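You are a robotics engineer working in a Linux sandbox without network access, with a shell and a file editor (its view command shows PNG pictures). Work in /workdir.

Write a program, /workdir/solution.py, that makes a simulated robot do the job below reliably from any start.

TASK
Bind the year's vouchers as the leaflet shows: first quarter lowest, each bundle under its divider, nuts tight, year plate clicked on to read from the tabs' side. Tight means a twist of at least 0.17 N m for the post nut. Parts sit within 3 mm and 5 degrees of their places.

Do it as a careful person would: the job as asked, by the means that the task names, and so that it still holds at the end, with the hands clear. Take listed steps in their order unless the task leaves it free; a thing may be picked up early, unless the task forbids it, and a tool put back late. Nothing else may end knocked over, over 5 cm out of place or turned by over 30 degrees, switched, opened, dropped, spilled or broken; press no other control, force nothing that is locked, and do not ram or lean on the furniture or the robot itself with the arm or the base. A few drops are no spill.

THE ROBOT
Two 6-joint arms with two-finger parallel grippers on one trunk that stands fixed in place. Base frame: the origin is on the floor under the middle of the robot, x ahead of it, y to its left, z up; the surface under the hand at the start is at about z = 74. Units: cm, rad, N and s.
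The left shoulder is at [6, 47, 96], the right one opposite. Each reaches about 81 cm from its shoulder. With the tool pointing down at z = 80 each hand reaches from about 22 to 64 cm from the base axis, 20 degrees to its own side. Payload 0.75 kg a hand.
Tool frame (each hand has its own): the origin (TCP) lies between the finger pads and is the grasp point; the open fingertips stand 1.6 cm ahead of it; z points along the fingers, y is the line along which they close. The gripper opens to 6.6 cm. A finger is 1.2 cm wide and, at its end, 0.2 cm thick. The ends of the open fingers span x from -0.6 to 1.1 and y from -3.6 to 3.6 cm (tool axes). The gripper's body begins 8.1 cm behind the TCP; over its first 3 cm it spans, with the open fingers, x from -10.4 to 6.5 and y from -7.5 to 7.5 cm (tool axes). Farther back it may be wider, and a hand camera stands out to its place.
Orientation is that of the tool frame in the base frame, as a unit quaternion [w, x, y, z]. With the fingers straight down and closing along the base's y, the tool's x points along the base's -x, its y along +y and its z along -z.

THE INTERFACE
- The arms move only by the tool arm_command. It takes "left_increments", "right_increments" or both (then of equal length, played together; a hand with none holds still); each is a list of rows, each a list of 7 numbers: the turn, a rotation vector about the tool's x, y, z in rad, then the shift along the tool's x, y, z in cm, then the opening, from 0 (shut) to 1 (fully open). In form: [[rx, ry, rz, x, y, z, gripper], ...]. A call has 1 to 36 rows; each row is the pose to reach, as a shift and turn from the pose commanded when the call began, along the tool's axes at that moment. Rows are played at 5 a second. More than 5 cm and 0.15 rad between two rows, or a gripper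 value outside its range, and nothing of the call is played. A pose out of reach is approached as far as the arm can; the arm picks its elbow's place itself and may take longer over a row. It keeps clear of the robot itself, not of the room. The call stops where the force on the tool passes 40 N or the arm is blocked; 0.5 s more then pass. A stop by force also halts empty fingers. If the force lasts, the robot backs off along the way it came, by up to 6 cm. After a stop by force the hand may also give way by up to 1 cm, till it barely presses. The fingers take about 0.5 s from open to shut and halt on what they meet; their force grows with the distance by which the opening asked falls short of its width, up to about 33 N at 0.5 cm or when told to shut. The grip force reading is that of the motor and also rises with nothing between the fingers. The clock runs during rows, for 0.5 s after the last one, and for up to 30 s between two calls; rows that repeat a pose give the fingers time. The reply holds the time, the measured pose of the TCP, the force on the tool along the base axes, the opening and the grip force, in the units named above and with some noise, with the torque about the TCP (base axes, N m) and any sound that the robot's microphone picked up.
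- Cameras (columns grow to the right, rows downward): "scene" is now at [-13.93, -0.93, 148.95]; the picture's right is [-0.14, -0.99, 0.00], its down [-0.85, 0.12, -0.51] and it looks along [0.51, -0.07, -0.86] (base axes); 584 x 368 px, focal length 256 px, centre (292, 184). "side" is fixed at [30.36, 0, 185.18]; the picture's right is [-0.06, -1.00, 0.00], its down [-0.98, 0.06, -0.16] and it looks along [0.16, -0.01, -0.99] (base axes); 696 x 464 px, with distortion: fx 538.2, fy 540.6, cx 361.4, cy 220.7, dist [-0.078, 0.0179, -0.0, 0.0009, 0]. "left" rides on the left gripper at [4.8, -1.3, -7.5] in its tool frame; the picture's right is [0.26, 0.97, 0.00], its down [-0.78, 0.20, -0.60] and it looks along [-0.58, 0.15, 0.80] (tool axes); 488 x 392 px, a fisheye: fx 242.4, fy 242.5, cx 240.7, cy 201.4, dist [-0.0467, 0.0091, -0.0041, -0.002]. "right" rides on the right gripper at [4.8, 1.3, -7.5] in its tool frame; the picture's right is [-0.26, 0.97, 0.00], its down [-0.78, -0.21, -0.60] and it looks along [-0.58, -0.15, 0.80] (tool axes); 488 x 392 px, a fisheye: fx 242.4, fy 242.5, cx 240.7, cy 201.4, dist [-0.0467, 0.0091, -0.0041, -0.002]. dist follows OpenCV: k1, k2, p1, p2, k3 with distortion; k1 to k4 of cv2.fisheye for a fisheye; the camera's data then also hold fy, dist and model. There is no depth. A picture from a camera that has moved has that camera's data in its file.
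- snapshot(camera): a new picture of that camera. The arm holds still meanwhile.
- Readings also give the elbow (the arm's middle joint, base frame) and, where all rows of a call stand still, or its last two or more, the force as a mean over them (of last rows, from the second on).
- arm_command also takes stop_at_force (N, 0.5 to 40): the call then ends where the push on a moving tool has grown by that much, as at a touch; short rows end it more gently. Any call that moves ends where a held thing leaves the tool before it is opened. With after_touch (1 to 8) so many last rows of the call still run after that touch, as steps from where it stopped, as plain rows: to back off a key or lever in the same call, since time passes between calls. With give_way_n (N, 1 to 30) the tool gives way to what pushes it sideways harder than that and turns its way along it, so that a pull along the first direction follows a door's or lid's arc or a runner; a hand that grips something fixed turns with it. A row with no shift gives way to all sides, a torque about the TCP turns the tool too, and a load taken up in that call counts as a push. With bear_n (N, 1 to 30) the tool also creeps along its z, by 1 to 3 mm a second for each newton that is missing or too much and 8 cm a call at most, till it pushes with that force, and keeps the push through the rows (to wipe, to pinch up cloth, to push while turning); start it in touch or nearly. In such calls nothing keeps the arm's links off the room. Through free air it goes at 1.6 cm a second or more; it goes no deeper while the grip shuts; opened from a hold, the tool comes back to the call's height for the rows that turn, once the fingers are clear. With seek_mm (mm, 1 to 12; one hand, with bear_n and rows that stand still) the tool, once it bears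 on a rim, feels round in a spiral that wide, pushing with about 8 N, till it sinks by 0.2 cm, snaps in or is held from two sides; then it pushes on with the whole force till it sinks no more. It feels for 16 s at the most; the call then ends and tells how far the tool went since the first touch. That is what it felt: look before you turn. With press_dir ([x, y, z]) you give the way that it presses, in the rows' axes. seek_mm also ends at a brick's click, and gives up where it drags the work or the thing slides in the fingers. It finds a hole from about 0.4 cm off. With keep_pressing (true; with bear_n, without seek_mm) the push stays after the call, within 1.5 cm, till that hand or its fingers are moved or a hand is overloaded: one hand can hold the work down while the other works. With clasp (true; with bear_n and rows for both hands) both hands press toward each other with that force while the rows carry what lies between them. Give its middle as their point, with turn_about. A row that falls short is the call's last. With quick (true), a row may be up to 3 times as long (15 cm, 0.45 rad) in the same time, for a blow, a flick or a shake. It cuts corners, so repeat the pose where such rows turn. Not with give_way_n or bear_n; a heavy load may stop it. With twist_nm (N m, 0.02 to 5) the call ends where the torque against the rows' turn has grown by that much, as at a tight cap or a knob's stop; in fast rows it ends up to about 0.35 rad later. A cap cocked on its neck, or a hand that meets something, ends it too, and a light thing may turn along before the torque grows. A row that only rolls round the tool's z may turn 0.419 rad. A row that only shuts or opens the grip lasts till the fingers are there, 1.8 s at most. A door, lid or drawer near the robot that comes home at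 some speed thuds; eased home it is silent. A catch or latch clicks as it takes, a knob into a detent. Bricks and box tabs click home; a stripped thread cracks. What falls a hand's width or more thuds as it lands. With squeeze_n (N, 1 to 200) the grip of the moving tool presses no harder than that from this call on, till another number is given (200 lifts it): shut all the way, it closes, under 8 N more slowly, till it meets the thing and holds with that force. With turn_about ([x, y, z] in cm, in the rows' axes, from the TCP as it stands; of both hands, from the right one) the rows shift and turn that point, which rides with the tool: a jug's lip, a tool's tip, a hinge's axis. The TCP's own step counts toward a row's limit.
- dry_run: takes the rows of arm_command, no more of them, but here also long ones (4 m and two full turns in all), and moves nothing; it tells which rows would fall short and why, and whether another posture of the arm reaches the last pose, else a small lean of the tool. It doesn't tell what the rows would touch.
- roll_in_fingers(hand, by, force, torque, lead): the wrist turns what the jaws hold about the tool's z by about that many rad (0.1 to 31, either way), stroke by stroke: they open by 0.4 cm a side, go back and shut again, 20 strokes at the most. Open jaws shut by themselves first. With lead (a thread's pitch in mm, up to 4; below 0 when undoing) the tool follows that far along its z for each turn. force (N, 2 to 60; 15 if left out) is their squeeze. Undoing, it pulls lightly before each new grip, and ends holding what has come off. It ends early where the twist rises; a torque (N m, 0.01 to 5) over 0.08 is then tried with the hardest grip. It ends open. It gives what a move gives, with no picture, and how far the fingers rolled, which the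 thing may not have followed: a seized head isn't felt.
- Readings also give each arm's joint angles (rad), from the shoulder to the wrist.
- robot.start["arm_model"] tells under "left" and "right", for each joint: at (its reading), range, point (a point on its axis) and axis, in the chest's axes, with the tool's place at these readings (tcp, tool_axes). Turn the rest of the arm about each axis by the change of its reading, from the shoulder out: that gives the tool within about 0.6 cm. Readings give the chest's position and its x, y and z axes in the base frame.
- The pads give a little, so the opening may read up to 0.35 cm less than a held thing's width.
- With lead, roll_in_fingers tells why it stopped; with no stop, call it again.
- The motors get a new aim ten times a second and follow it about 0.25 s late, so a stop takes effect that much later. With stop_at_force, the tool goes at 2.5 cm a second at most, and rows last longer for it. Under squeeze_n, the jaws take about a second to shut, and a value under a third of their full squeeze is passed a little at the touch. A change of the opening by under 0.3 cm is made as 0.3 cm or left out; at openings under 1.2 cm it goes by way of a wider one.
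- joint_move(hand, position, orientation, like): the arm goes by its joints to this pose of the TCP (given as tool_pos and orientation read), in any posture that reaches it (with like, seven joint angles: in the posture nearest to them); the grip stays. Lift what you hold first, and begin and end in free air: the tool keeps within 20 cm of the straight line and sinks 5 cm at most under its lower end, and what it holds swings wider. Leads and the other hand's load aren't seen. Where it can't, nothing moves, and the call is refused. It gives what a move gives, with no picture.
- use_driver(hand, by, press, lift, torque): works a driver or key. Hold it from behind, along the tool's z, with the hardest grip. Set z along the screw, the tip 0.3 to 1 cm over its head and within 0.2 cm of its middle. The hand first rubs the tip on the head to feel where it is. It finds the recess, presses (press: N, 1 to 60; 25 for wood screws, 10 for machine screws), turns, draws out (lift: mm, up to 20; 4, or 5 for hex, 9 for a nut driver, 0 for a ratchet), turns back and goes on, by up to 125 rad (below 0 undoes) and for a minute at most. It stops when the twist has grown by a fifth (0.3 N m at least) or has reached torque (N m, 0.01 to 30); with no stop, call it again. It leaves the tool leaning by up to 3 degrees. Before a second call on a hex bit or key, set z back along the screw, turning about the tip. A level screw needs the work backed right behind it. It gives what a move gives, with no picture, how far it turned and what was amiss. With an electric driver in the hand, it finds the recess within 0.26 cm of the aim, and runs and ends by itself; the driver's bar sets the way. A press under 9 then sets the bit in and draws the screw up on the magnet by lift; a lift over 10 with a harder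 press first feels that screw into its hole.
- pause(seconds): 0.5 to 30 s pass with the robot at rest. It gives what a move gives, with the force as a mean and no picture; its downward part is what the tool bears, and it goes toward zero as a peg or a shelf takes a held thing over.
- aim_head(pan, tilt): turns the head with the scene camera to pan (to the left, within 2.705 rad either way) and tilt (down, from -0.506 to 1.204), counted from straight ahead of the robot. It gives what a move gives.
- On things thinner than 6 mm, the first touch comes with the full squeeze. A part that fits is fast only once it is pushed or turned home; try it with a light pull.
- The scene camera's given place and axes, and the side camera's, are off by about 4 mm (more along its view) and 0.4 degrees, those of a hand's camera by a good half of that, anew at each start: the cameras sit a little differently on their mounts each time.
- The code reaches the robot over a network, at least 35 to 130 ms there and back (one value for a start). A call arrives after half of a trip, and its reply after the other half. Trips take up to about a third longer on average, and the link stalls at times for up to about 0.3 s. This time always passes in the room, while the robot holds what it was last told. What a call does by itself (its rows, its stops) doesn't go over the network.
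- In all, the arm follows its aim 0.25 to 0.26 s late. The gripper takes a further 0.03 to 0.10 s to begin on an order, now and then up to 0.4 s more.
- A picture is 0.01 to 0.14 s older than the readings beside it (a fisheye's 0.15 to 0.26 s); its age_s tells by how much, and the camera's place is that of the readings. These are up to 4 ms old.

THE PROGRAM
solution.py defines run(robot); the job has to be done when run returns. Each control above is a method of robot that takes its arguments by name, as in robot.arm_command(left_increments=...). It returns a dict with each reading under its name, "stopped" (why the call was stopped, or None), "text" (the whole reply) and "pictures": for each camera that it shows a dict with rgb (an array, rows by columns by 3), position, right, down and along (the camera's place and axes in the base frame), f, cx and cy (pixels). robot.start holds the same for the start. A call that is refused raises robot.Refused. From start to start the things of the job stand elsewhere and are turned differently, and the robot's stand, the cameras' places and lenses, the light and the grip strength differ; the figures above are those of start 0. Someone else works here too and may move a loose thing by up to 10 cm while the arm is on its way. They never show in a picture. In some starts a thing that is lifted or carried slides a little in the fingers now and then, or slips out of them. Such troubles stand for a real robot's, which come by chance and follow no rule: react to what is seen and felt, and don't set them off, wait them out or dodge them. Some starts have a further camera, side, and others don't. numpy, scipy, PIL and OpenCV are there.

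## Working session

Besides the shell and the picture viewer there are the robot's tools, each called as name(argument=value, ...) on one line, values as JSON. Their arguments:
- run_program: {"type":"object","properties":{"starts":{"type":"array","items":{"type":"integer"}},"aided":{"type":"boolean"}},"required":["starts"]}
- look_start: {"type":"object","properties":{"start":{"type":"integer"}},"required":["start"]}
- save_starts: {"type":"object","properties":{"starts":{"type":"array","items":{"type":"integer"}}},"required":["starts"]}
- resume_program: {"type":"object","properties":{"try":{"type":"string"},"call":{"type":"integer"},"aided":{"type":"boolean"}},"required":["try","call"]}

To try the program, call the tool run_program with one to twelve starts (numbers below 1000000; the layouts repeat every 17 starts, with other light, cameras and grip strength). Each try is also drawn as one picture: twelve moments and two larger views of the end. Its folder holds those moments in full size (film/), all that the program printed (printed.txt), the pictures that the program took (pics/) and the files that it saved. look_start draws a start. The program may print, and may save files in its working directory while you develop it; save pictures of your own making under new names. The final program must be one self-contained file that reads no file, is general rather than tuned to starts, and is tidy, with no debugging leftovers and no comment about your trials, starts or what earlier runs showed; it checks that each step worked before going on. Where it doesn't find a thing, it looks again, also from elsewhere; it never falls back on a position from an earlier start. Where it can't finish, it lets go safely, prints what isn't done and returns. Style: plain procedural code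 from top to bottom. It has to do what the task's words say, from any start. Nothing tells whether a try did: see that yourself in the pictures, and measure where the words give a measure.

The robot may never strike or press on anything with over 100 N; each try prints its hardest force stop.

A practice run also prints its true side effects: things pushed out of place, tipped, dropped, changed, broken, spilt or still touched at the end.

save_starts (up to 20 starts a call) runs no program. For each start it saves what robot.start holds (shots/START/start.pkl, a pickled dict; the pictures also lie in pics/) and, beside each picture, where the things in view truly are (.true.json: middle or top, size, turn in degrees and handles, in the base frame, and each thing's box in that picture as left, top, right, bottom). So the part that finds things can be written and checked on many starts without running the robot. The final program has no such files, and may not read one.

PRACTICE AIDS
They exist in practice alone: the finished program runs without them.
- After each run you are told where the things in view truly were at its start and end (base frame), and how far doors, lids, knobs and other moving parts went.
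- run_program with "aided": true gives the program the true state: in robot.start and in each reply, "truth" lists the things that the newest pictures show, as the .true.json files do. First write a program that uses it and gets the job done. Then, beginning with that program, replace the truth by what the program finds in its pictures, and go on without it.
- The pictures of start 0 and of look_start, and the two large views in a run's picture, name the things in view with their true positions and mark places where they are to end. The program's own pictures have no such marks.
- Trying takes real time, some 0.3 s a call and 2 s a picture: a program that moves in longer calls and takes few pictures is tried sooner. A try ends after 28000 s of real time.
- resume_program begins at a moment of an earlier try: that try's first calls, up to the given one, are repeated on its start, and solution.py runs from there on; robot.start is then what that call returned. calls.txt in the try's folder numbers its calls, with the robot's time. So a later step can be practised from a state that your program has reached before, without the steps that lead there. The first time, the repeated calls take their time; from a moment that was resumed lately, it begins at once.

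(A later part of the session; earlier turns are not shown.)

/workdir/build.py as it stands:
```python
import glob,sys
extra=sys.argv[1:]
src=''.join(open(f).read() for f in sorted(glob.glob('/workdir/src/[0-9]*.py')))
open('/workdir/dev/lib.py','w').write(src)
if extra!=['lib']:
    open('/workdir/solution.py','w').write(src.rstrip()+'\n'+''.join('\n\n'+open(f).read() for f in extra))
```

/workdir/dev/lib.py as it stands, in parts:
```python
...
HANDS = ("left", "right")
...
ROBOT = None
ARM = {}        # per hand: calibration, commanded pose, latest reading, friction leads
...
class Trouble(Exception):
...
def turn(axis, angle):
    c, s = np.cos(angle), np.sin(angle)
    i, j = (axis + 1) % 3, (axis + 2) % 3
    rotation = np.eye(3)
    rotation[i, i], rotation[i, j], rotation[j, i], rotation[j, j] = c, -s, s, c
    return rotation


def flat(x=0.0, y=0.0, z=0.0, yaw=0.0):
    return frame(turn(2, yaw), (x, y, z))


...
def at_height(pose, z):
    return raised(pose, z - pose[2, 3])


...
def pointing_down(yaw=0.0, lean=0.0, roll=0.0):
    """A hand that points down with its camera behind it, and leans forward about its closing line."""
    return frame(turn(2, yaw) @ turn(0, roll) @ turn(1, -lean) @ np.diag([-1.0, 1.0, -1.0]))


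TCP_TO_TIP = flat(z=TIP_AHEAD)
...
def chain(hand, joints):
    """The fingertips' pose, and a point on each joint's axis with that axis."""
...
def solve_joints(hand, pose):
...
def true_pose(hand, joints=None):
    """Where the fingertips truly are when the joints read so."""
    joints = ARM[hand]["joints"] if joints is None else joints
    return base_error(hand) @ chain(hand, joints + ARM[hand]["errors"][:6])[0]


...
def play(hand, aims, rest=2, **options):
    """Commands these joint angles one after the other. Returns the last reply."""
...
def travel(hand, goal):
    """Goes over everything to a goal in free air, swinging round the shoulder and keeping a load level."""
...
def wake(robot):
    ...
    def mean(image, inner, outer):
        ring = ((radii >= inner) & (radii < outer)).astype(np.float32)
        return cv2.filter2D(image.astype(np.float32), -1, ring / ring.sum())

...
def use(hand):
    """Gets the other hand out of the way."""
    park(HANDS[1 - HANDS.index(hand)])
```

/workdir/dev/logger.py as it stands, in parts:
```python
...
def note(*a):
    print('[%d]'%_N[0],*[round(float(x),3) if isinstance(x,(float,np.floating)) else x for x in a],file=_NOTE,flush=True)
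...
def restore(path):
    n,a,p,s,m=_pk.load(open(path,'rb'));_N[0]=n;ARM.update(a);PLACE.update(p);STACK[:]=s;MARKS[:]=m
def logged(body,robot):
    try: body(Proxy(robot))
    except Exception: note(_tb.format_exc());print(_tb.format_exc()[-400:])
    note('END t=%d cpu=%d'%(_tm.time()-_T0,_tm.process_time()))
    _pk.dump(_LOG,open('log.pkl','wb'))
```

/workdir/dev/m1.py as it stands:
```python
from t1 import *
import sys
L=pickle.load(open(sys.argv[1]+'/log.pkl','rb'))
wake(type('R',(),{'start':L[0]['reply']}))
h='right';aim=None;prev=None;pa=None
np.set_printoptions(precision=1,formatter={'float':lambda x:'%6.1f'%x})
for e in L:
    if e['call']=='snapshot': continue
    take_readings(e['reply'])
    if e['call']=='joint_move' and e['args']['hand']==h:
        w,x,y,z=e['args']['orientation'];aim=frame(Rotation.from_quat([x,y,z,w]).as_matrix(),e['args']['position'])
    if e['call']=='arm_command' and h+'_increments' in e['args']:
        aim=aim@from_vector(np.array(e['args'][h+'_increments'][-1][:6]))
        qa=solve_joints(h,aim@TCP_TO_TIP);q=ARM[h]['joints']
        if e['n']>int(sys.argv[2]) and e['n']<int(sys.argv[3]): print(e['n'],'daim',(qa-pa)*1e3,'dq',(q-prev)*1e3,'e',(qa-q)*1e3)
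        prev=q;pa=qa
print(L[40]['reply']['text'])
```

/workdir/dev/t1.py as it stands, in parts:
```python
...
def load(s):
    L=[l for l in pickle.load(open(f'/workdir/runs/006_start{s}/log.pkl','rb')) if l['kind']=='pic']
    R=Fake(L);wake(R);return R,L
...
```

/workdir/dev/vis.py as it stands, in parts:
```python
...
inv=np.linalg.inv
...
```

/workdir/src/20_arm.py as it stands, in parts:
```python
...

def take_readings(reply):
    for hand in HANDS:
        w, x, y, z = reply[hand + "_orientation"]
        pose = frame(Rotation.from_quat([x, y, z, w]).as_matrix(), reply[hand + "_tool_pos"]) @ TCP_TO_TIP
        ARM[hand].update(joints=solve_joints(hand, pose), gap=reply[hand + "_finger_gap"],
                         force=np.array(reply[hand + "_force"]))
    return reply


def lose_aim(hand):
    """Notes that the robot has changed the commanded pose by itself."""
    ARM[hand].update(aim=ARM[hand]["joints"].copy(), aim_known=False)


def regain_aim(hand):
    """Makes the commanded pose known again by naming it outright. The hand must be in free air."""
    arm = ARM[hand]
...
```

```bash
cd /workdir; cat runs/008*/notes.txt
```

```text
[34] zero dq [ -0.0   0.8  -1.5  -0.0   0.7  -0.0] e [  2.4  -9.2  -8.9   1.3  -2.8  -5.3] jr [  0.6   0.8  -2.1  -2.3   1.0  -1.7]
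[35] zero dq [  0.1   0.3  -0.6  -0.0   0.3   0.1] e [  2.3  -9.5  -8.3   1.3  -3.1  -5.4] jr [  0.5   0.4  -1.5  -2.3   0.7  -1.8]
[36] zero dq [  0.2   0.7  -1.2  -0.0   0.6   0.2] e [  2.1 -10.2  -7.1   1.3  -3.7  -5.5] jr [  0.4  -0.3  -0.3  -2.3   0.2  -1.9]
[37] zero dq [  0.0   0.4   0.6   0.0  -1.0  -0.0] e [  2.1 -10.7  -7.7   1.3  -2.6  -5.5] jr [  0.4  -0.7  -2.8  -2.3   1.2  -1.9]
[38] zero dq [  0.1   0.3  -0.6  -0.0   0.3  -2.7] e [  2.0 -11.0  -7.0   1.3  -2.9  -2.8] jr [  0.3   1.0  -2.2  -2.3   2.9   0.8]
[39] zero dq [  0.1   0.3  -0.6  -0.0   0.3   0.1] e [  1.9 -11.4  -6.4   1.3  -3.2  -2.9] jr [  0.2   0.6  -1.6  -2.3   2.7   0.7]
[40] pause [  0.1   0.3  -0.6  -0.0   0.3   0.1]
[41] pause [  0.1   0.5  -0.5   0.0   0.0   0.1]
[42] pause [  0.1   0.5  -0.5   0.0   0.0   0.1]
[43] pause [  0.5   1.2  -2.2  -0.0   1.0   0.5]
[44] zero long dq [  0.1   0.6  -0.3   0.0  -0.2   0.1] e [  1.1 -14.4  -2.3   1.3  -4.3  -3.7] jr [  0.4  -0.4   1.5  -0.3   1.6  -0.1]
[45] zero long dq [  0.1   0.5  -0.5   0.0   0.0   0.1] e [  1.0 -14.8  -1.9   1.3  -4.3  -3.8] jr [  0.3  -0.8  -0.1  -0.3   1.6  -0.2]
[46] zero long dq [  0.2   0.1   0.6   0.0  -0.6   0.2] e [  0.9 -14.9  -2.5   1.3  -3.7  -4.0] jr [  0.1  -0.9  -0.6  -0.3   2.2  -0.4]
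[47] pitch+2 dq [ -0.5  -0.6   0.4  -0.0   0.2  -0.5] e [  1.4 -14.3  -2.8   1.3  -1.9  -3.5] jr [  0.6   0.7  -1.0  -0.3   2.0   0.1]
[48] pitch+2 dq [  0.4   0.5   1.9   0.7  -0.5   0.1] e [  1.0 -14.8  -4.7   0.6   0.6  -3.6] jr [  0.3   0.2  -0.9  -1.0   0.5  -1.0]
[49] pitch+2 dq [ -0.6  -0.0   2.4   0.7  -0.6  -0.8] e [  1.6 -14.8  -7.2  -0.2   3.2  -2.8] jr [  0.8   0.2  -0.4  -1.7   1.1  -0.2]
[50] pitch+2 dq [  1.1  -0.2   5.0  -2.5   0.4   1.8] e [  0.5 -14.5 -12.1   2.3   4.8  -4.6] jr [ -0.2   0.4  -1.3   0.8   2.7  -2.0]
[51] pitch+2 dq [ -0.1  -0.3   0.6  -0.0  -0.3  -0.1] e [  0.6 -14.2 -12.8   2.3   7.1  -4.5] jr [ -0.1   0.8  -1.9   0.8   3.0  -1.9]
[52] pitch+2 dq [  0.1  -0.5   0.9   0.0  -0.4   0.1] e [  0.5 -13.7 -13.7   2.3   9.5  -4.6] jr [ -0.2   0.3  -1.8   0.8   3.4  -2.0]
[53] pitch+2 dq [  0.0  -0.6   2.1   0.7   0.3  -0.2] e [  0.5 -13.1 -15.8   1.6  11.2  -4.4] jr [ -0.2   0.8  -2.0   0.1   3.0  -1.8]
[54] pitch+2 dq [ -0.2   1.0  -1.5   0.7   2.4  -0.4] e [  0.7 -14.2 -14.3   0.9  10.8  -4.0] jr [ -0.1  -0.2  -0.5  -0.6   0.7  -1.4]
[55] pitch+2 dq [ -0.6  -0.5   1.7   0.7   0.7  -0.8] e [  1.3 -13.6 -16.0   0.2  12.1  -3.2] jr [  0.5   0.4  -0.2  -1.3   2.0  -0.6]
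[56] pitch+2 dq [  0.4  -0.1   0.5  -0.5   4.0   0.6] e [  0.8 -13.6 -16.5   0.8  10.1  -3.8] jr [  0.1   0.4  -0.7  -0.8   3.0  -1.2]
[57] elbow-3 dq [  0.6  -0.0  -0.3  -1.2   2.9   1.0] e [  0.2 -13.5 -19.2   2.0   7.2  -4.8] jr [ -0.5   0.4  -0.4   0.5   2.1  -2.2]
[58] elbow-3 dq [ -0.0  -0.0  -5.2  -0.0   5.2   0.0] e [  0.2 -13.5 -17.1   2.0   2.0  -4.8] jr [ -0.5   0.5  -0.2   0.5   1.9  -2.2]
[59] elbow-3 dq [ -0.1   1.2  -8.5   0.5   2.9  -0.2] e [  0.3 -14.7 -11.6   1.5  -0.8  -4.6] jr [ -0.4  -0.7   1.3  -0.1   1.1  -2.0]
[60] elbow-3 dq [ -0.0   0.6  -1.8  -0.0   1.2   0.0] e [  0.3 -15.3 -12.7   1.5  -2.0  -4.6] jr [ -0.4  -1.4   3.1  -0.1  -0.2  -2.0]
[61] elbow-3 dq [  0.1  -1.1  -0.8  -0.2  -4.4   0.1] e [  0.2 -14.2 -14.9   1.7   2.4  -4.8] jr [ -0.5  -0.2  -0.1   0.1   2.2  -2.2]
[62] elbow-3 dq [  0.2   0.5  -1.5   0.0   1.1   0.2] e [  0.1 -14.7 -16.3   1.7   1.3  -5.0] jr [ -0.7  -0.7   1.5   0.1   1.2  -2.3]
[63] elbow-3 dq [ -0.3  -0.9  -7.1  -0.2   1.7  -0.2] e [  0.3 -13.8 -12.3   1.8  -0.4  -4.8] jr [ -0.4   0.2  -1.4   0.3   2.5  -2.2]
[64] elbow-3 dq [ -0.0   0.6  -1.9  -0.0   1.2  -0.0] e [  0.3 -14.4 -13.4   1.8  -1.6  -4.8] jr [ -0.4  -0.5   0.4   0.3   1.3  -2.2]
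[65] elbow-3 dq [  0.9  -1.4   1.8  -1.4  -4.2   1.3] e [ -0.6 -13.1 -18.2   3.2   2.6  -6.1] jr [ -1.3   0.9  -1.4   1.7   4.5  -3.4]
[66] elbow-3 dq [ -0.3   0.2 -10.1   4.4   4.0  -1.4] e [ -0.3 -13.3 -11.1  -1.2  -1.5  -4.7] jr [ -1.1   0.7  -2.3   0.3   1.4  -2.1]
[67] elbow-3 dq [ -0.6   1.8  -3.9   1.2  -0.4  -0.9] e [  0.2 -15.1 -10.2  -2.4  -1.0  -3.8] jr [ -0.5  -1.1   1.6  -1.0  -1.2  -1.2]
[68] elbow-3 dq [  0.1   0.2  -0.8  -0.0   0.5   0.1] e [  0.2 -15.3 -12.4  -2.4  -1.6  -3.9] jr [ -0.6  -1.4   2.4  -1.0  -1.7  -1.3]
[69] elbow+3 dq [  0.3  -1.9   3.4  -1.4  -5.3   0.7] e [ -0.2 -13.5 -12.8  -1.0   3.7  -4.5] jr [ -0.9   0.5  -1.0   0.4   3.6  -1.9]
[70] elbow+3 dq [  0.3   0.8   3.4   0.0  -4.2   0.2] e [ -0.5 -14.2 -13.2  -1.0   7.9  -4.8] jr [ -1.2  -0.3  -0.4   0.4   0.8  -2.2]
[71] elbow+3 dq [ -0.6   0.9  -1.3   1.4   4.2  -0.9] e [  0.1 -15.2  -8.9  -2.4   3.7  -3.8] jr [ -0.6  -1.2   0.9  -1.0  -0.4  -1.2]
[72] elbow+3 dq [  0.7  -0.6   4.5  -1.2  -1.4   1.0] e [ -0.5 -14.6 -10.4  -1.2   5.1  -4.8] jr [ -1.3  -0.6  -0.6   0.2   1.0  -2.2]
[73] elbow+3 dq [ -1.0  -0.3   2.2   2.7  -0.7  -1.7] e [  0.4 -14.3  -9.6  -3.9   5.9  -3.1] jr [ -0.3  -0.3  -0.8  -2.4   1.7  -0.5]
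[74] elbow+3 dq [  0.5  -0.5   3.7  -1.9  -2.5   1.0] e [ -0.1 -13.8 -10.3  -1.9   8.4  -4.1] jr [ -0.8   0.2  -1.5  -0.5   3.2  -1.5]
[75] elbow+3 dq [ -0.2   0.7   2.1  -0.4   7.9  -0.1] e [  0.2 -14.5  -9.5  -1.5   0.5  -4.0] jr [ -0.6  -0.6   0.4  -1.1   0.4  -1.4]
[76] elbow+3 dq [  0.0   0.0   0.0   0.0   0.0   0.0] e [  0.2 -14.5  -6.5  -1.5   0.5  -4.0] jr [ -0.6  -0.6   0.4  -1.1   0.4  -1.4]
[77] elbow+3 dq [  0.6   0.3   3.6  -1.9  -3.2   1.1] e [ -0.4 -14.8  -7.1   0.4   3.7  -5.1] jr [ -1.1  -0.8   1.7   0.8  -0.4  -2.5]
[78] elbow+3 dq [  0.0  -0.5   2.0   0.0  -1.5  -0.0] e [ -0.4 -14.3  -6.1   0.4   5.2  -5.1] jr [ -1.2  -0.3  -0.3   0.8   1.1  -2.4]
[79] elbow+3 dq [ -0.6  -0.9   4.6   0.2   2.7  -0.6] e [  0.2 -13.4  -7.6   0.2   2.5  -4.4] jr [ -0.6   0.6  -0.8  -1.3   4.3  -1.8]
[80] elbow+3 dq [  0.4   1.7  -2.7  -1.2   3.6   0.7] e [ -0.2 -15.1  -1.9   1.5  -1.1  -5.2] jr [ -0.9  -1.1   1.9  -0.1   0.8  -2.5]
[80] END t=83 cpu=0
```

```bash
cd /workdir/dev; cat > m2.py <<'E'
from t1 import *
import sys
from scipy.optimize import least_squares
L=[e for e in pickle.load(open(sys.argv[1]+'/log.pkl','rb')) if e['call']!='snapshot']
h='right'
np.set_printoptions(precision=2,formatter={'float':lambda x:'%6.2f'%x})
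def res(q,r):
    T,piv,ax=chain(h,q);T=T@inv(TCP_TO_TIP)
    w,x,y,z=r[h+'_orientation']
    return np.r_[(T[:3,3]-r[h+'_tool_pos'])*10,(piv[2]-r[h+'_elbow'])*10,Rotation.from_matrix(T[:3,:3]@Rotation.from_quat([x,y,z,w]).as_matrix().T).as_rotvec()*1e3,(q-np.array(r[h+'_joint angles'])[[0,1,3,4,5,6]])*1e3]
W=np.array([.05]*3+[.05]*3+[.6]*3+[.7]*6);RS=[]
for e in L:
    r=e['reply'];q0=np.array(r[h+'_joint angles'])[[0,1,3,4,5,6]]
    q=least_squares(lambda q:res(q,r)/W,q0).x;RS.append(res(q,r))
    if e['n']<48 and len(sys.argv)>2: print(r[h+'_tool_pos'],r[h+'_elbow'],r[h+'_orientation'],r[h+'_joint angles'],r['chest position'])
print(np.mean(RS,0));print(np.std(RS,0))
E
python3 m2.py ../runs/008_start2 v;  python3 m2.py ../runs/007_start9
```

```text
[28.34, 0.12, 87.26] [16.1, -25.89, 115.69] [-0.002, -0.702, 0.712, 0.003] [1.126, 0.677, 0.0, 1.18, 0.005, 1.288, -0.435] [-0.01, -0.0, 95.99]
[28.35, 0.14, 87.26] [16.1, -25.82, 115.69] [-0.002, -0.702, 0.712, 0.003] [1.126, 0.677, 0.0, 1.178, 0.005, 1.288, -0.435] [-0.01, -0.0, 95.99]
[28.35, 0.15, 87.26] [16.09, -25.79, 115.6] [-0.002, -0.702, 0.712, 0.003] [1.126, 0.677, 0.0, 1.178, 0.005, 1.288, -0.435] [-0.01, -0.0, 95.99]
[28.35, 0.17, 87.26] [16.09, -25.79, 115.6] [-0.002, -0.702, 0.712, 0.003] [1.126, 0.677, 0.0, 1.178, 0.005, 1.288, -0.435] [-0.01, -0.0, 95.99]
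[28.35, 0.17, 87.22] [16.09, -25.79, 115.6] [-0.002, -0.702, 0.712, 0.003] [1.126, 0.677, 0.0, 1.176, 0.005, 1.288, -0.435] [-0.01, -0.0, 95.99]
[28.35, 0.18, 87.22] [16.09, -25.79, 115.6] [-0.002, -0.703, 0.711, 0.003] [1.126, 0.679, 0.0, 1.176, 0.005, 1.29, -0.435] [-0.01, -0.0, 95.99]
[28.35, 0.19, 87.22] [16.09, -25.79, 115.6] [-0.002, -0.703, 0.711, 0.003] [1.126, 0.679, 0.0, 1.176, 0.005, 1.29, -0.435] [-0.01, -0.0, 95.99]
[28.35, 0.2, 87.22] [16.09, -25.79, 115.6] [-0.002, -0.703, 0.711, 0.003] [1.126, 0.679, 0.0, 1.176, 0.005, 1.29, -0.435] [-0.01, -0.0, 95.99]
[28.35, 0.21, 87.21] [16.09, -25.79, 115.6] [-0.002, -0.703, 0.711, 0.003] [1.126, 0.679, 0.0, 1.175, 0.007, 1.29, -0.435] [-0.01, -0.0, 95.99]
[28.35, 0.22, 87.2] [16.09, -25.79, 115.6] [-0.002, -0.703, 0.711, 0.003] [1.127, 0.679, 0.0, 1.175, 0.007, 1.29, -0.435] [-0.01, -0.0, 95.99]
[28.34, 0.26, 87.2] [16.09, -25.79, 115.6] [-0.002, -0.703, 0.711, 0.003] [1.127, 0.681, 0.0, 1.175, 0.007, 1.29, -0.435] [-0.01, -0.0, 95.99]
[28.34, 0.27, 87.18] [16.09, -25.79, 115.6] [-0.002, -0.703, 0.711, 0.003] [1.127, 0.681, 0.0, 1.175, 0.007, 1.29, -0.435] [-0.01, -0.0, 95.99]
[28.34, 0.28, 87.17] [16.09, -25.79, 115.6] [-0.002, -0.703, 0.711, 0.003] [1.127, 0.681, 0.0, 1.173, 0.007, 1.29, -0.435] [-0.01, -0.0, 95.99]
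[28.33, 0.28, 87.15] [16.11, -25.81, 115.51] [-0.002, -0.703, 0.711, 0.003] [1.127, 0.681, 0.0, 1.173, 0.007, 1.29, -0.435] [-0.01, -0.0, 95.99]
[28.35, 0.26, 87.17] [16.11, -25.81, 115.51] [-0.002, -0.703, 0.711, 0.003] [1.127, 0.682, 0.0, 1.173, 0.007, 1.29, -0.435] [-0.01, -0.0, 95.99]
[  0.01  -0.07   0.07  -0.01   0.17  -0.03   0.46   0.35   0.39  -0.05  -0.45   1.09   1.08  -2.03   0.54]
[  0.03   0.08   0.07   0.07   0.20   0.21   1.30   0.82   0.32   0.38   0.92   1.18   0.62   1.58   0.43]
[ -0.00   0.01   0.01   0.01  -0.00   0.02  -0.50   0.10   0.27  -0.01   0.44  -0.01   0.07  -0.42   0.36]
[  0.07   0.05   0.05   0.19   0.24   0.21   0.84   1.10   0.55   0.79   0.88   1.09   1.22   1.16   0.74]
```

```bash
cd /workdir; python3 - <<'E'
s=open('src/20_arm.py').read()
a=s.index('def take_readings');b=s.index('def lose_aim')
s=s[:a]+'''def take_readings(reply):
    """Notes each arm's joints, refined by the tool's pose, which is read more finely."""
    for hand in HANDS:
        w, x, y, z = reply[hand + "_orientation"]
        joints = np.delete(reply[hand + "_joint angles"], 2)
        tips, pivots, axes = chain(hand, joints)
        tool = tips @ inv(TCP_TO_TIP)
        miss = np.r_[(Rotation.from_quat([x, y, z, w]) * Rotation.from_matrix(tool[:3, :3].T)).as_rotvec(),
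                     (reply[hand + "_tool_pos"] - tool[:3, 3]) / 6, np.zeros(6)]
        slopes = np.vstack([axes.T, np.cross(axes, tool[:3, 3] - pivots).T / 6, np.eye(6)])
        ARM[hand].update(joints=joints + np.linalg.lstsq(slopes, miss, rcond=None)[0], gap=reply[hand + "_finger_gap"],
                         force=np.array(reply[hand + "_force"]))
    return reply


'''+s[b:]
open('src/20_arm.py','w').write(s)
E
python3 build.py lib; cd dev; python3 m1.py ../runs/007_start2 33 66 | head -32;  python3 m1.py ../runs/007_start9 95 108 | head -12
```

```text
34 daim [ -10.2  -19.4   -9.2   -3.7   17.0  -11.2] dq [  -3.5   -1.0   -5.8   -0.9   14.5  -10.8] e [  -2.5  -26.2  -15.6   -2.2    2.5    0.1]
35 daim [ -10.7  -20.4   -9.2   -5.6   18.1    9.7] dq [  -9.7   -9.0  -18.7   -8.6   22.2    6.9] e [  -3.4  -37.6   -6.0    0.9   -1.6    2.9]
36 daim [  -1.0  -10.4   24.9    9.5   -6.0   -6.7] dq [  -2.6   -8.9   13.9    8.5   -0.6   -5.4] e [  -1.7  -39.1    5.0    1.9   -7.0    1.6]
37 daim [   6.6   -1.0  -15.5   -6.8   -2.3    0.6] dq [   1.0    0.5  -10.5   -3.7    0.4    1.0] e [   3.8  -40.5    0.0   -1.2   -9.7    1.3]
38 daim [   0.5   -1.6   10.1   -1.4   -4.0   -1.1] dq [   1.5   -8.0   14.1   -2.7  -13.1   -1.8] e [   2.9  -34.1   -4.0    0.0   -0.6    1.9]
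39 daim [  -5.7   36.2   -8.8    0.6    9.9    3.5] dq [  -0.3    6.7    1.0   -0.3    9.6    4.0] e [  -2.5   -4.6  -13.9    0.9   -0.3    1.4]
40 daim [  -0.4  -30.8   -9.2    1.1   -3.3   -1.3] dq [  -3.9   -0.2  -14.1    3.6    2.7   -4.9] e [   1.0  -35.2   -8.9   -1.6   -6.3    5.0]
41 daim [   5.5   -0.6   11.2   -1.6   -3.3    0.0] dq [   3.2   -2.5    7.7   -2.6   -7.9    3.4] e [   3.3  -33.3   -5.4   -0.6   -1.7    1.6]
42 daim [   0.4   30.3   -5.9   -0.1    7.3   -0.2] dq [  -0.2    0.8    1.4   -1.6    0.7    0.1] e [   3.9   -3.8  -12.6    0.9    4.9    1.3]
43 daim [   0.0    2.8   -4.8    1.2    6.1   -0.2] dq [   0.2    6.6   -2.8    0.8    6.7    0.0] e [   3.7   -7.6  -14.6    1.3    4.3    1.0]
44 daim [  14.5   19.4   -8.2    0.5  -19.9   15.5] dq [  15.2   18.0  -13.9    0.4  -20.0   16.3] e [   2.9   -6.2   -8.9    1.3    4.4    0.3]
45 daim [  13.8   21.1   -3.3   -0.2   -8.2   12.2] dq [  15.2   21.6   -0.6   -0.4   -3.2   13.2] e [   1.5   -6.7  -11.6    1.6   -0.6   -0.8]
46 daim [  12.8   21.0  -16.3    0.2  -16.0   13.8] dq [   9.2   24.0  -19.3    3.0   -6.3    7.7] e [   5.1   -9.7   -8.6   -1.2  -10.4    5.4]
47 daim [   3.3  -26.5    7.3   -2.3  -12.3    4.8] dq [   4.2   -2.4    7.6    0.3  -23.3    3.5] e [   4.1  -33.8   -8.8   -3.8    0.6    6.6]
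48 daim [  -7.2    0.1   -6.7   -2.8   18.1    1.1] dq [  -0.0   -2.1    1.8   -2.0   14.1    3.0] e [  -3.1  -31.6  -17.3   -4.5    4.6    4.8]
49 daim [  -1.1   22.8   -6.9    0.5    0.0   -1.6] dq [  -2.6   -0.4   -0.2   -4.4   -2.7    0.0] e [  -1.6   -8.4  -24.0    0.3    7.4    3.1]
50 daim [   7.6    3.0   -6.1    5.8   -0.0   -1.1] dq [   3.6    0.9  -10.8    1.4    2.8    2.6] e [   2.4   -6.3  -19.4    4.8    4.6   -0.6]
51 daim [  -5.8    1.0   15.0    2.4   -0.7   -5.2] dq [  -1.4    0.3    8.0    3.4   -0.3   -2.9] e [  -2.0   -5.6  -12.4    3.8    4.2   -2.9]
52 daim [  -0.1   -0.3   -0.5   -1.5   -2.7   -0.0] dq [  -0.3   -0.3    0.5    0.6    3.2   -0.5] e [  -1.8   -5.7  -13.3    1.7   -1.7   -2.4]
53 daim [  -0.2  -26.5    0.5   -1.1   -7.4   -1.7] dq [   0.0    0.2   -0.1   -0.3  -10.5    0.0] e [  -2.1  -32.4  -12.8    0.9    1.5   -4.2]
54 daim [  -0.4   26.5   -9.3   -0.4   10.1    1.7] dq [   0.1   -0.6    0.5   -1.3    0.8   -1.2] e [  -2.6   -5.3  -22.6    1.9   10.8   -1.3]
55 daim [  -7.9  -61.6   55.2    0.9  -15.8   -8.9] dq [  -6.9  -29.2   35.8    0.7   -3.8   -7.1] e [  -3.6  -37.7   -3.1    2.0   -1.2   -3.2]
56 daim [ -11.6  -39.7   49.8    0.2   -9.7  -10.5] dq [ -10.7  -42.4   50.6   -0.0   -8.0  -10.3] e [  -4.5  -35.1   -4.0    2.3   -3.0   -3.3]
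57 daim [  -0.9   33.3  -22.0    0.2   -1.2    0.2] dq [  -1.2    1.7   -5.2   -0.3   -7.1   -1.6] e [  -4.1   -3.5  -20.7    2.7    2.9   -1.5]
58 daim [   0.3    3.7   20.6    0.6   15.9    1.3] dq [  -2.0    3.6   10.6    2.8   13.9    0.0] e [  -1.9   -3.5  -10.7    0.6    4.9   -0.2]
59 daim [   6.9  -34.1  -19.7   -7.0   -7.0    7.8] dq [   1.7   -4.2  -14.9   -5.9   -1.8    2.7] e [   3.3  -33.4  -15.4   -0.5   -0.3    4.9]
60 daim [   0.6   33.1   10.6    6.7   -6.7   -9.1] dq [   1.3    4.0    2.9    6.4   -7.1   -5.1] e [   2.6   -4.4   -7.7   -0.2    0.2    0.9]
61 daim [   0.2  -31.6    4.7   -7.0    8.7    7.7] dq [   0.1   -1.1    2.4   -3.9   13.7    0.7] e [   2.7  -34.9   -5.4   -3.3   -4.9    8.0]
62 daim [  -7.6   -0.7    2.0    0.5  -13.7    3.3] dq [  -4.4   -3.2    5.7   -0.7  -18.8    2.7] e [  -0.5  -32.4   -9.1   -2.1    0.2    8.6]
63 daim [   7.6   30.3   -8.7    0.4   10.4    3.5] dq [   3.1    2.5   -0.3   -2.7    5.2    8.3] e [   4.0   -4.5  -17.6    0.9    5.4    3.7]
64 daim [   0.7    0.4   -5.2    1.6    2.7   -9.9] dq [  -0.1    0.6   -4.5    0.2    4.1   -3.5] e [   4.8   -4.7  -18.3    2.4    4.0   -2.7]
65 daim [  -6.1  -54.7   28.9    3.1    6.6   -4.2] dq [   0.7  -24.0   15.1    1.5    4.1   -3.5] e [  -2.0  -35.3   -4.5    4.0    6.5   -3.3]
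96 daim [   8.1    2.6   -6.9   -1.1   -0.9   -1.1] dq [   0.2    0.9   -3.4    4.6    0.5    0.2] e [   2.9   -3.0  -20.2   -0.1    0.3   -0.3]
97 daim [   0.1    8.0   19.0   -6.0  -19.9   -1.9] dq [   0.8    7.2    9.7   -3.0  -24.9   -0.6] e [   2.3   -2.1  -10.9   -3.1    5.3   -1.6]
98 daim [  -7.7    8.6    8.9   -2.2  -13.8   -0.6] dq [  -0.4    4.7   14.4   -4.7  -19.0    0.5] e [  -5.0    1.7  -16.4   -0.6   10.4   -2.8]
99 daim [  -0.4   13.1    2.2    9.1  -11.1   -1.7] dq [  -2.7   18.1    0.8    8.1   -5.0   -3.8] e [  -2.7   -3.3  -15.0    0.5    4.4   -0.6]
100 daim [   7.8    3.7   11.0   -7.2  -23.8    1.7] dq [  -0.4    5.3    3.1   -2.8  -14.1   -0.4] e [   5.5   -5.0   -7.1   -3.9   -5.3    1.5]
101 daim [   2.6    7.7   15.3   -3.1  -26.5    2.7] dq [   2.8   12.2    5.3   -3.8  -26.3    0.7] e [   5.3   -9.5    2.9   -3.2   -5.6    3.6]
102 daim [  -0.2    5.8   14.5    0.5  -15.5    1.9] dq [   2.8    2.0   22.3   -3.5  -22.7    4.6] e [   2.2   -5.7   -4.9    0.8    1.6    0.8]
103 daim [ -10.5   14.1  -16.7    4.4   -8.6   -9.2] dq [  -6.2   19.0  -15.8    1.2    0.3   -7.1] e [  -2.1  -10.5   -5.9    4.0   -7.2   -1.3]
104 daim [  10.3    5.6   21.2    4.1  -26.0    9.3] dq [   7.4    3.8   16.3    3.0  -32.1    5.8] e [   0.8   -8.8   -1.0    5.1   -1.1    2.2]
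105 daim [  -7.6   12.7    7.4   -1.4   -8.2    0.0] dq [  -1.4   12.6   10.0   -0.5   -8.0    3.1] e [  -5.3   -8.7   -3.5    4.2   -1.4   -0.9]
106 daim [  -3.0   10.9    2.3   -0.5  -16.6   -3.8] dq [  -5.0   12.2   -0.3    0.4   -5.2    0.3] e [  -3.4  -10.0   -0.9    3.4  -12.8   -5.0]
107 daim [   5.3 -108.1  -62.6    0.4  168.3   -0.2] dq [  -0.0  -84.5  -46.6    5.0  153.4   -2.2] e [   1.9  -33.6  -16.9   -1.3    2.0   -3.0]
```

```bash
cd /workdir; cat > dev/exp2.py <<'E'
def body(robot):
    wake(robot)
    restore('/workdir/runs/007_start2/ck_survey.pkl')
    hand='right';arm=ARM[hand]
    base=flat(28,0,86)@pointing_down(np.pi/2)
    travel(hand,base)
    def st(tag,d,rest=2,dither=0):
        q=arm['joints'].copy();a=arm['aim']+np.array(d)*1e-3
        r=play(hand,[a+np.array([(-1)**i,0,0,0,0,0])*1e-3 for i in range(dither)]+[a],rest)
        note(tag,'dq',(arm['joints']-q)*1e3,'e',(arm['aim']-arm['joints'])*1e3)
    def jm(tag,d):
        q=arm['joints'].copy();arm['aim']=a=arm['aim']+np.array(d)*1e-3
        tool = chain(hand, a)[0] @ inv(TCP_TO_TIP)
        x, y, z, w = Rotation.from_matrix(tool[:3, :3]).as_quat().tolist();t=_tm.time()
        r=take_readings(ROBOT.joint_move(hand=hand, position=tool[:3, 3].tolist(), orientation=[w, x, y, z],like=np.insert(a,2,0).tolist()))
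        note(tag,'dq',(arm['joints']-q)*1e3,'e',(arm['aim']-arm['joints'])*1e3,r['time'],_tm.time()-t)
    np.set_printoptions(precision=1,formatter={'float':lambda x:'%5.1f'%x})
    st('pitch+20',[0,0,0,0,20,0]);st('zero',[0]*6);st('zero',[0]*6,10);st('dither',[0]*6,2,10);st('dither',[0]*6,2,10)
    for i in range(5): st('pitch-4 dither',[0,0,0,0,-4,0],2,10)
    for i in range(6): jm('pitch+3',[0,0,0,0,3,0])
    for i in range(6): jm('pitch-3',[0,0,0,0,-3,0])
    for i in range(6): jm('elbow-4',[0,0,-4,0,0,0])
    for i in range(8): jm('elbow+4',[0,0,4,0,0,0])
    for i in range(6): jm('sh+4',[3,4,0,3,0,3])
def run(robot): logged(body,robot)
E
python3 build.py dev/logger.py dev/exp2.py
```

```text
(no output)
```

resume_program(try="007_start2", call=32)

```text
start 2: the program ran to its end; ended at 134 s after 43 calls; force stops 0; side effects: none; picture: runs/009_start2/film.png
truly, at the start (base frame, cm): binder back middle [43.3, 7.8, 78.1], turned 46.0 degrees; red voucher bundle middle [40.1, -32.7, 74.5], turned -159.0 degrees; first quarter divider middle [42.5, 36.2, 75.3], turned 178.0 degrees; yellow voucher bundle middle [44.1, -8.9, 74.7], turned -24.0 degrees; second quarter divider middle [65.0, 24.5, 75.3], turned 179.0 degrees; green voucher bundle middle [60.8, -3.3, 74.5], turned 17.0 degrees; third quarter divider middle [42.2, 26.0, 75.3], turned 178.0 degrees; blue voucher bundle middle [63.4, 8.1, 74.6], turned 169.0 degrees; fourth quarter divider middle [42.8, 46.4, 75.3], turned 178.0 degrees; binder cover middle [65.2, 33.9, 75.6], turned 179.0 degrees; clamp bar middle [65.3, 41.1, 75.4], turned 179.0 degrees; post nut middle [68.3, -21.7, 74.6], turned -167.0 degrees; post nut middle [45.3, -20.8, 74.6], turned 55.0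 degrees; year plate middle [60.8, -35.7, 74.4], turned -126.0 degrees; long card rest middle [42.5, 35.6, 74.6], turned -92.0 degrees; short card rest middle [65.1, 30.9, 74.6], turned -91.0 degrees
truly, at the end (base frame, cm): binder back middle [43.3, 7.8, 78.1], turned 46.0 degrees; red voucher bundle middle [40.1, -32.7, 74.5], turned -159.0 degrees; first quarter divider middle [42.5, 36.2, 75.3], turned 178.0 degrees; yellow voucher bundle middle [44.1, -8.9, 74.7], turned -24.0 degrees; second quarter divider middle [65.0, 24.5, 75.3], turned 179.0 degrees; green voucher bundle middle [60.8, -3.3, 74.5], turned 17.0 degrees; third quarter divider middle [42.2, 26.0, 75.3], turned 178.0 degrees; blue voucher bundle middle [63.4, 8.1, 74.6], turned 169.0 degrees; fourth quarter divider middle [42.8, 46.4, 75.3], turned 178.0 degrees; binder cover middle [65.2, 33.9, 75.6], turned 179.0 degrees; clamp bar middle [65.3, 41.1, 75.4], turned 179.0 degrees; post nut middle [68.3, -21.7, 74.6], turned -167.0 degrees; post nut middle [45.3, -20.8, 74.6], turned 55.0 degrees; year plate middle [60.8, -35.7, 74.4], turned -126.0 degrees; long card rest middle [42.5, 35.6, 74.6], turned -92.0 degrees; short card rest middle [65.1, 30.9, 74.6], turned -91.0 degrees
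```

```bash
cd /workdir; cat runs/009*/notes.txt
```

```text
[34] pitch+20 dq [  1.5   0.8   0.0  -0.1  13.7  -2.5] e [  1.8 -11.2  -4.1   0.9   0.7  -2.8]
[35] zero dq [  0.2   0.5  -0.9   0.1   1.3   0.1] e [  1.7 -11.6  -3.2   0.8  -0.6  -2.9]
[36] zero dq [  0.1   0.6  -0.4   0.4   0.1  -1.0] e [  1.6 -12.3  -2.7   0.5  -0.7  -1.9]
[37] dither dq [  0.2   0.3   0.4  -0.3  -0.2  -3.0] e [  1.4 -12.6  -3.2   0.8  -0.5   1.1]
[38] dither dq [ -0.0   0.4   1.4  -0.6   0.4   0.1] e [  1.4 -13.0  -4.5   1.4  -0.9   1.0]
[39] pitch-4 dither dq [  0.2   0.3   0.2   0.1  -0.2   0.1] e [  1.2 -13.3  -4.7   1.3  -4.7   1.0]
[40] pitch-4 dither dq [ -0.1   2.5  -6.9   0.3   1.6  -0.8] e [  1.3 -15.8   2.2   1.0 -10.3   1.8]
[41] pitch-4 dither dq [ -0.0  -0.3   9.3  -0.4 -13.3   0.7] e [  1.3 -15.4  -7.0   1.4  -1.0   1.0]
[42] pitch-4 dither dq [  0.4   0.6  -4.2  -0.0   1.2  -0.5] e [  0.9 -16.0  -2.8   1.4  -6.2   1.5]
[43] pitch-4 dither dq [  0.0   0.7   5.6   0.5 -11.9   0.6] e [  0.9 -16.7  -8.4   0.9   1.7   0.9]
[44] pitch+3 dq [ -0.0   0.1   0.6   0.3   2.0  -0.0] e [  0.9 -16.8  -9.0   0.6   2.7   1.0] 110.0 0.522
[45] pitch+3 dq [ -0.0  -0.2  -0.0   0.0   0.1   0.0] e [  0.9 -16.6  -9.0   0.6   5.6   1.0] 110.7 0.429
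[46] pitch+3 dq [  0.3  -0.2  -0.7  -0.4   3.6  -0.5] e [  0.5 -16.5  -8.3   1.0   5.0   1.4] 111.5 0.446
[47] pitch+3 dq [ -0.2  -0.3   0.4   0.5   2.8   0.6] e [  0.7 -16.2  -8.8   0.5   5.2   0.9] 112.4 0.491
[48] pitch+3 dq [  0.2   0.2  -0.3  -0.2   3.4   0.1] e [  0.5 -16.4  -8.4   0.7   4.8   0.8] 113.2 0.427
[49] pitch+3 dq [ -0.7  -0.3   1.2  -0.3   1.6  -0.3] e [  1.3 -16.1  -9.7   0.9   6.2   1.1] 114.0 0.43
[50] pitch-3 dq [  0.0   0.0   0.0   0.0   0.0   0.0] e [  1.3 -16.1  -9.7   0.9   3.2   1.1] 114.8 0.431
[51] pitch-3 dq [ -0.2  -0.0  -0.2   0.6   2.7  -0.2] e [  1.5 -16.1  -9.4   0.4  -2.5   1.3] 115.5 0.456
[52] pitch-3 dq [  0.2   0.4  -0.7  -0.6  -3.7   0.2] e [  1.3 -16.5  -8.7   0.9  -1.8   1.1] 116.3 0.545
[53] pitch-3 dq [  0.1   0.1  -0.2   0.0  -0.1   0.0] e [  1.2 -16.6  -8.5   0.9  -4.6   1.1] 117.1 0.422
[54] pitch-3 dq [  0.6   0.6  -0.9   0.5  -4.1   0.2] e [  0.6 -17.2  -7.6   0.5  -3.5   0.8] 117.9 0.426
[55] pitch-3 dq [  0.1  -0.0  -0.3   0.0  -0.0   0.0] e [  0.6 -17.2  -7.3   0.4  -6.5   0.8] 118.7 0.431
[56] elbow-4 dq [  0.0  -0.4  -3.5   0.0   0.2  -0.7] e [  0.5 -16.8  -7.8   0.4  -6.7   1.5] 119.5 0.423
[57] elbow-4 dq [  0.3  -0.1  -3.6  -0.5   0.8   0.2] e [  0.2 -16.7  -8.2   0.9  -7.5   1.3] 120.3 0.397
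[58] elbow-4 dq [ -0.7   0.2  -3.5   0.2  -2.0   0.3] e [  0.9 -16.9  -8.8   0.7  -5.5   0.9] 121.1 0.401
[59] elbow-4 dq [  0.5  -0.2  -3.4  -0.5   0.3   0.3] e [  0.4 -16.6  -9.4   1.2  -5.8   0.6] 121.8 0.389
[60] elbow-4 dq [ -0.3   0.3  -5.7   0.2  -0.1  -0.2] e [  0.7 -16.9  -7.7   1.0  -5.7   0.7] 122.6 0.533
[61] elbow-4 dq [  0.2  -0.1  -0.2  -0.2  -0.7   0.2] e [  0.4 -16.8 -11.5   1.2  -5.1   0.6] 123.4 0.427
[62] elbow+4 dq [  0.1   0.0  -0.1   0.1  -4.2  -0.7] e [  0.3 -16.9  -7.5   1.2  -0.9   1.3] 124.2 0.424
[63] elbow+4 dq [ -0.1  -0.1   0.2  -0.0   0.1  -0.0] e [  0.4 -16.7  -3.7   1.2  -1.0   1.3] 125.0 0.453
[64] elbow+4 dq [ -0.3   0.3   2.6   0.6   0.1  -0.2] e [  0.6 -17.0  -2.3   0.6  -1.0   1.5] 125.8 0.439
[65] elbow+4 dq [ -0.2   0.2   2.8   0.5  -0.7   0.6] e [  0.8 -17.2  -1.1   0.1  -0.4   0.9] 126.5 0.425
[66] elbow+4 dq [  0.2  -0.5  10.6  -0.8  -3.8   0.2] e [  0.6 -16.7  -7.7   0.9   3.4   0.8] 127.3 0.438
[67] elbow+4 dq [  0.0   0.2   0.0  -0.0  -0.1  -0.0] e [  0.6 -16.9  -3.7   0.9   3.5   0.8] 128.1 0.447
[68] elbow+4 dq [ -0.0   0.2  10.4   0.4  -2.7  -0.1] e [  0.6 -17.1 -10.0   0.5   6.2   0.9] 128.9 0.438
[69] elbow+4 dq [  0.2   0.1  -0.1   0.2   6.7   0.1] e [  0.4 -17.2  -5.9   0.4  -0.5   0.8] 129.7 0.536
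[70] sh+4 dq [  0.0   0.0   0.0   0.0   0.0   0.0] e [  3.4 -13.2  -5.9   3.4  -0.5   3.8] 130.5 0.439
[71] sh+4 dq [  1.5  -0.7   1.6   6.7  -0.4  -0.2] e [  4.9  -8.6  -7.5  -0.3  -0.1   7.0] 131.2 0.424
[72] sh+4 dq [  5.4   0.9  -0.6  -0.8  -0.5   4.1] e [  2.5  -5.5  -6.9   3.5   0.4   5.9] 132.0 0.427
[73] sh+4 dq [  2.6   7.1   0.4   3.0  -1.1   7.7] e [  2.9  -8.6  -7.2   3.5   1.5   1.2] 132.8 0.437
[74] sh+4 dq [  3.0   4.1   0.4   1.7   2.1   3.2] e [  2.9  -8.7  -7.6   4.9  -0.6   1.0] 133.6 0.427
[75] sh+4 dq [  5.0   1.5   0.1   0.7   0.3   3.9] e [  0.9  -6.1  -7.8   7.1  -1.0   0.1] 134.3 0.437
[75] END t=31 cpu=0
```

```bash
cd /workdir; cat > dev/exp2.py <<'E'
def body(robot):
    wake(robot)
    restore('/workdir/runs/007_start2/ck_survey.pkl')
    np.set_printoptions(precision=2,formatter={'float':lambda x:'%5.2f'%x})
    for hand,base in (('right',flat(28,0,88)@pointing_down(np.pi/2)),('left',flat(28,0,88)@pointing_down(-np.pi/2,.45))):
        arm=ARM[hand];use(hand)
        travel(hand,base)
        b=ARM[hand]['joints'][0];Rr=turn(2,b).T
        def shift(ds,rest=2):
            A=chain(hand,arm['aim'])[0]
            play(hand,[solve_joints(hand,flat(*d)@A) for d in ds],rest)
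        def err(g): return g[:3,3]-true_pose(hand)[:3,3]
        g=base.copy()
        shift([(0,0,-.5),(0,0,-1),(0,0,-1.5)])
        out=[]
        for i in range(16):
            e=err(g);shift([np.r_[e[:2],-.15]*k for k in (.5,1)]);out.append(np.r_[(Rr@err(g))[:2]*10,true_pose(hand)[2,3]])
        note(hand,'V1 rad,tan,z');note(np.array(out).T)
        out=[]
        for i in range(8):
            shift([np.r_[0,0,-.15]*k for k in (.5,1)]);out.append(np.r_[(Rr@err(g))[:2]*10,true_pose(hand)[2,3]])
        note(hand,'open loop');note(np.array(out).T)
        out=[];g=at_height(g,83)@flat(.2,.1);back=Rr.T@[.4,.4,2.0]
        for i in range(8):
            e=err(g);shift([e+back*k for k in (.6,1,1,.7,.4,.2,.1,0)]);out.append((Rr@err(g))*10)
        note(hand,'V2');note(np.array(out).T)
        out=[]
        for i in range(6):
            shift([np.r_[0,0,-.15]*k for k in (.5,1)]);out.append((Rr@err(g))*10)
        note(hand,'open loop');note(np.array(out).T)
def run(robot): logged(body,robot)
E
python3 build.py dev/logger.py dev/exp2.py
```

```text
(no output)
```

resume_program(try="007_start2", call=32)

```text
start 2: the program ran to its end; ended at 166 s after 47 calls; force stops 0; side effects: none; picture: runs/010_start2/film.png
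truly, at the start (base frame, cm): binder back middle [43.3, 7.8, 78.1], turned 46.0 degrees; red voucher bundle middle [40.1, -32.7, 74.5], turned -159.0 degrees; first quarter divider middle [42.5, 36.2, 75.3], turned 178.0 degrees; yellow voucher bundle middle [44.1, -8.9, 74.7], turned -24.0 degrees; second quarter divider middle [65.0, 24.5, 75.3], turned 179.0 degrees; green voucher bundle middle [60.8, -3.3, 74.5], turned 17.0 degrees; third quarter divider middle [42.2, 26.0, 75.3], turned 178.0 degrees; blue voucher bundle middle [63.4, 8.1, 74.6], turned 169.0 degrees; fourth quarter divider middle [42.8, 46.4, 75.3], turned 178.0 degrees; binder cover middle [65.2, 33.9, 75.6], turned 179.0 degrees; clamp bar middle [65.3, 41.1, 75.4], turned 179.0 degrees; post nut middle [68.3, -21.7, 74.6], turned -167.0 degrees; post nut middle [45.3, -20.8, 74.6], turned 55.0 degrees; year plate middle [60.8, -35.7, 74.4], turned -126.0 degrees; long card rest middle [42.5, 35.6, 74.6], turned -92.0 degrees; short card rest middle [65.1, 30.9, 74.6], turned -91.0 degrees
truly, at the end (base frame, cm): binder back middle [43.3, 7.8, 78.1], turned 46.0 degrees; red voucher bundle middle [40.1, -32.7, 74.5], turned -159.0 degrees; first quarter divider middle [42.5, 36.2, 75.3], turned 178.0 degrees; yellow voucher bundle middle [44.1, -8.9, 74.7], turned -24.0 degrees; second quarter divider middle [65.0, 24.5, 75.3], turned 179.0 degrees; green voucher bundle middle [60.8, -3.3, 74.5], turned 17.0 degrees; third quarter divider middle [42.2, 26.0, 75.3], turned 178.0 degrees; blue voucher bundle middle [63.4, 8.1, 74.6], turned 169.0 degrees; fourth quarter divider middle [42.8, 46.4, 75.3], turned 178.0 degrees; binder cover middle [65.2, 33.9, 75.6], turned 179.0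 degrees; clamp bar middle [65.3, 41.1, 75.4], turned 179.0 degrees; post nut middle [68.3, -21.7, 74.6], turned -167.0 degrees; post nut middle [45.3, -20.8, 74.6], turned 55.0 degrees; year plate middle [60.8, -35.7, 74.4], turned -126.0 degrees; long card rest middle [42.5, 35.6, 74.6], turned -92.0 degrees
          ~~~~~~~~~~~~~~~~~^^^^^^^^^^^^^^^^^^^^^^^^^^^^^^^^^^^^^^^^^^^
  File "solution.py", line 942, in g
    try: rep=f(**k)
             ~^^^^^
           ~~~~~~~~~~~~^^
Refused: row 1 steps farther than a row can; nothing moved
```

```bash
cd /workdir; cat runs/010*/notes.txt
```

```text
[50] right V1 rad,tan,z
[50] [[ 1.44  1.44  1.16  1.09 -0.80 -1.22 -2.14  0.48  0.26 -0.08 -1.27  1.18  1.06  1.21 -0.03 -1.00]
 [-1.42 -1.42  0.54  0.62  0.59  0.50  0.32  0.21  0.11  0.08 -0.58 -0.64 -0.60 -0.65 -0.71 -0.61]
 [86.02 86.00 85.96 85.81 85.71 85.60 85.49 84.98 84.96 84.94 84.95 84.52 84.50 84.30 84.15 84.14]]
[58] right open loop
[58] [[-1.20 -1.24 -1.82 -2.51 -2.12 -2.61 -2.60 -3.32]
 [-0.48 -0.62 -0.55 -0.10  0.17  0.08  0.09  0.06]
 [83.98 83.89 83.76 83.65 83.38 83.33 83.31 83.05]]
[66] right V2
[66] [[ 1.01  0.41 -0.49  0.01  0.69  0.35 -0.86  0.55]
 [-1.34 -0.66  0.49  0.29  0.93 -0.87  0.91 -0.43]
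 [ 7.81  0.18 -1.61  0.10  0.89  0.09 -1.92  0.80]]
[72] right open loop
[72] [[ 0.29  0.27  0.16 -0.39 -0.44 -0.91]
 [-0.42 -0.29 -0.24 -0.17 -0.17 -0.16]
 [ 0.90  1.61  1.71  2.11  2.91  3.61]]
[78] REFUSED arm_command row 1 steps farther than a row can; nothing moved
[78] Traceback (most recent call last):
  File "solution.py", line 959, in logged
    try: body(Proxy(robot))
         ~~~~^^^^^^^^^^^^^^
  File "solution.py", line 981, in body
    e=err(g);shift([np.r_[e[:2],-.15]*k for k in (.5,1)]);out.append(np.r_[(Rr@err(g))[:2]*10,true_pose(hand)[2,3]])
             ~~~~~^^^^^^^^^^^^^^^^^^^^^^^^^^^^^^^^^^^^^^^
  File "solution.py", line 975, in shift
    play(hand,[solve_joints(hand,flat(*d)@A) for d in ds],rest)
    ~~~~^^^^^^^^^^^^^^^^^^^^^^^^^^^^^^^^^^^^^^^^^^^^^^^^^^^^^^^
  File "solution.py", line 256, in play
    reply = take_readings(ROBOT.arm_command(**{hand + "_increments": rows}, **options))
                          ~~~~~~~~~~~~~~~~~^^^^^^^^^^^^^^^^^^^^^^^^^^^^^^^^^^^^^^^^^^^
  File "solution.py", line 942, in g
    try: rep=f(**k)
             ~^^^^^
           ~~~~~~~~~~~~^^
Refused: row 1 steps farther than a row can; nothing moved

[78] END t=45 cpu=0
```

```bash
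cd /workdir/dev; python3 - <<'E'
from t1 import *
L=pickle.load(open('../runs/010_start2/log.pkl','rb'))
for e in L[-7:]:
    r=e['reply'];print(e['n'],e['call'],e['where'][-4:],r['left_tool_pos'],r['right_tool_pos'],r['stopped'],[len(v) for v in e['args'].values()],[l for l in r['text'].split('\n') if not l.startswith(('left_','right_','time','chest','head'))])
E
```

```text
72 arm_command ['logged', 'body', 'shift', 'play'] [30.64, 47.98, 95.33] [28.41, -0.13, 84.0] None [4] ["right joints allow a turn about the tool's z of: [3.491, -2.618]"]
73 arm_command ['travel', 'rise', 'follow', 'play'] [30.64, 47.98, 95.33] [28.37, -0.2, 85.29] None [5] ["right joints allow a turn about the tool's z of: [3.491, -2.618]"]
74 arm_command ['park', 'travel', 'follow', 'play'] [30.64, 47.98, 95.33] [29.85, -46.82, 95.86] None [36] ["right joints allow a turn about the tool's z of: [2.967, -2.967]"]
75 arm_command ['park', 'travel', 'follow', 'play'] [30.64, 47.98, 95.33] [29.84, -46.82, 95.85] None [1] ["right joints allow a turn about the tool's z of: [2.967, -2.967]"]
76 arm_command ['body', 'travel', 'follow', 'play'] [27.86, 0.12, 88.68] [29.78, -46.81, 95.83] None [36] ["left joints allow a turn about the tool's z of: [2.269, -3.665]"]
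77 arm_command ['body', 'travel', 'follow', 'play'] [27.86, 0.11, 88.69] [29.78, -46.81, 95.83] None [2] ["left joints allow a turn about the tool's z of: [2.269, -3.665]"]
78 arm_command ['logged', 'body', 'shift', 'play'] [27.89, -0.22, 87.68] [29.77, -46.81, 95.83] None [5] ["left joints allow a turn about the tool's z of: [2.269, -3.84]"]
```

```bash
cd /workdir/dev; python3 - <<'E'
from t1 import *
L=pickle.load(open('../runs/010_start2/log.pkl','rb'))
n,a,p,s,m=pickle.load(open('../runs/007_start2/ck_survey.pkl','rb'));ARM.update(a)
for e in L[-3:]:
    take_readings(e['reply']);print(np.array(e['args']['left_increments'])[[0,-1]],e['reply']['left_joint angles'],ARM['left']['joints'],true_pose('left')[:3,3])
E
```

```text
[[ -0.     0.     0.02  -0.14   0.47   0.42   1.  ]
 [  0.41  -0.4    1.54   3.15 -48.68   3.91   1.  ]] [1.065, 0.41, 0.0, 1.665, 0.295, 0.672, -0.723] [ 0.3  -1.17  3.74 -0.52  1.93 -2.19] [-16.87  28.13  85.81]
[[ 0.  0. -0. -0.  0. -0.  1.]
 [ 0.  0. -0. -0.  0. -0.  1.]] [1.065, 0.41, 0.0, 1.665, 0.297, 0.672, -0.723] [ 0.3  -1.17  3.74 -0.52  1.94 -2.19] [-16.91  28.17  85.83]
[[-0.   -0.    0.    0.23 -0.03  0.44  1.  ]
 [-0.   -0.    0.    0.68 -0.08  1.33  1.  ]] [1.066, 0.431, 0.0, 1.672, 0.312, 0.634, -0.742] [ 0.29 -1.16  3.78 -0.54  1.89 -2.19] [-17.89  27.69  85.52]
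```

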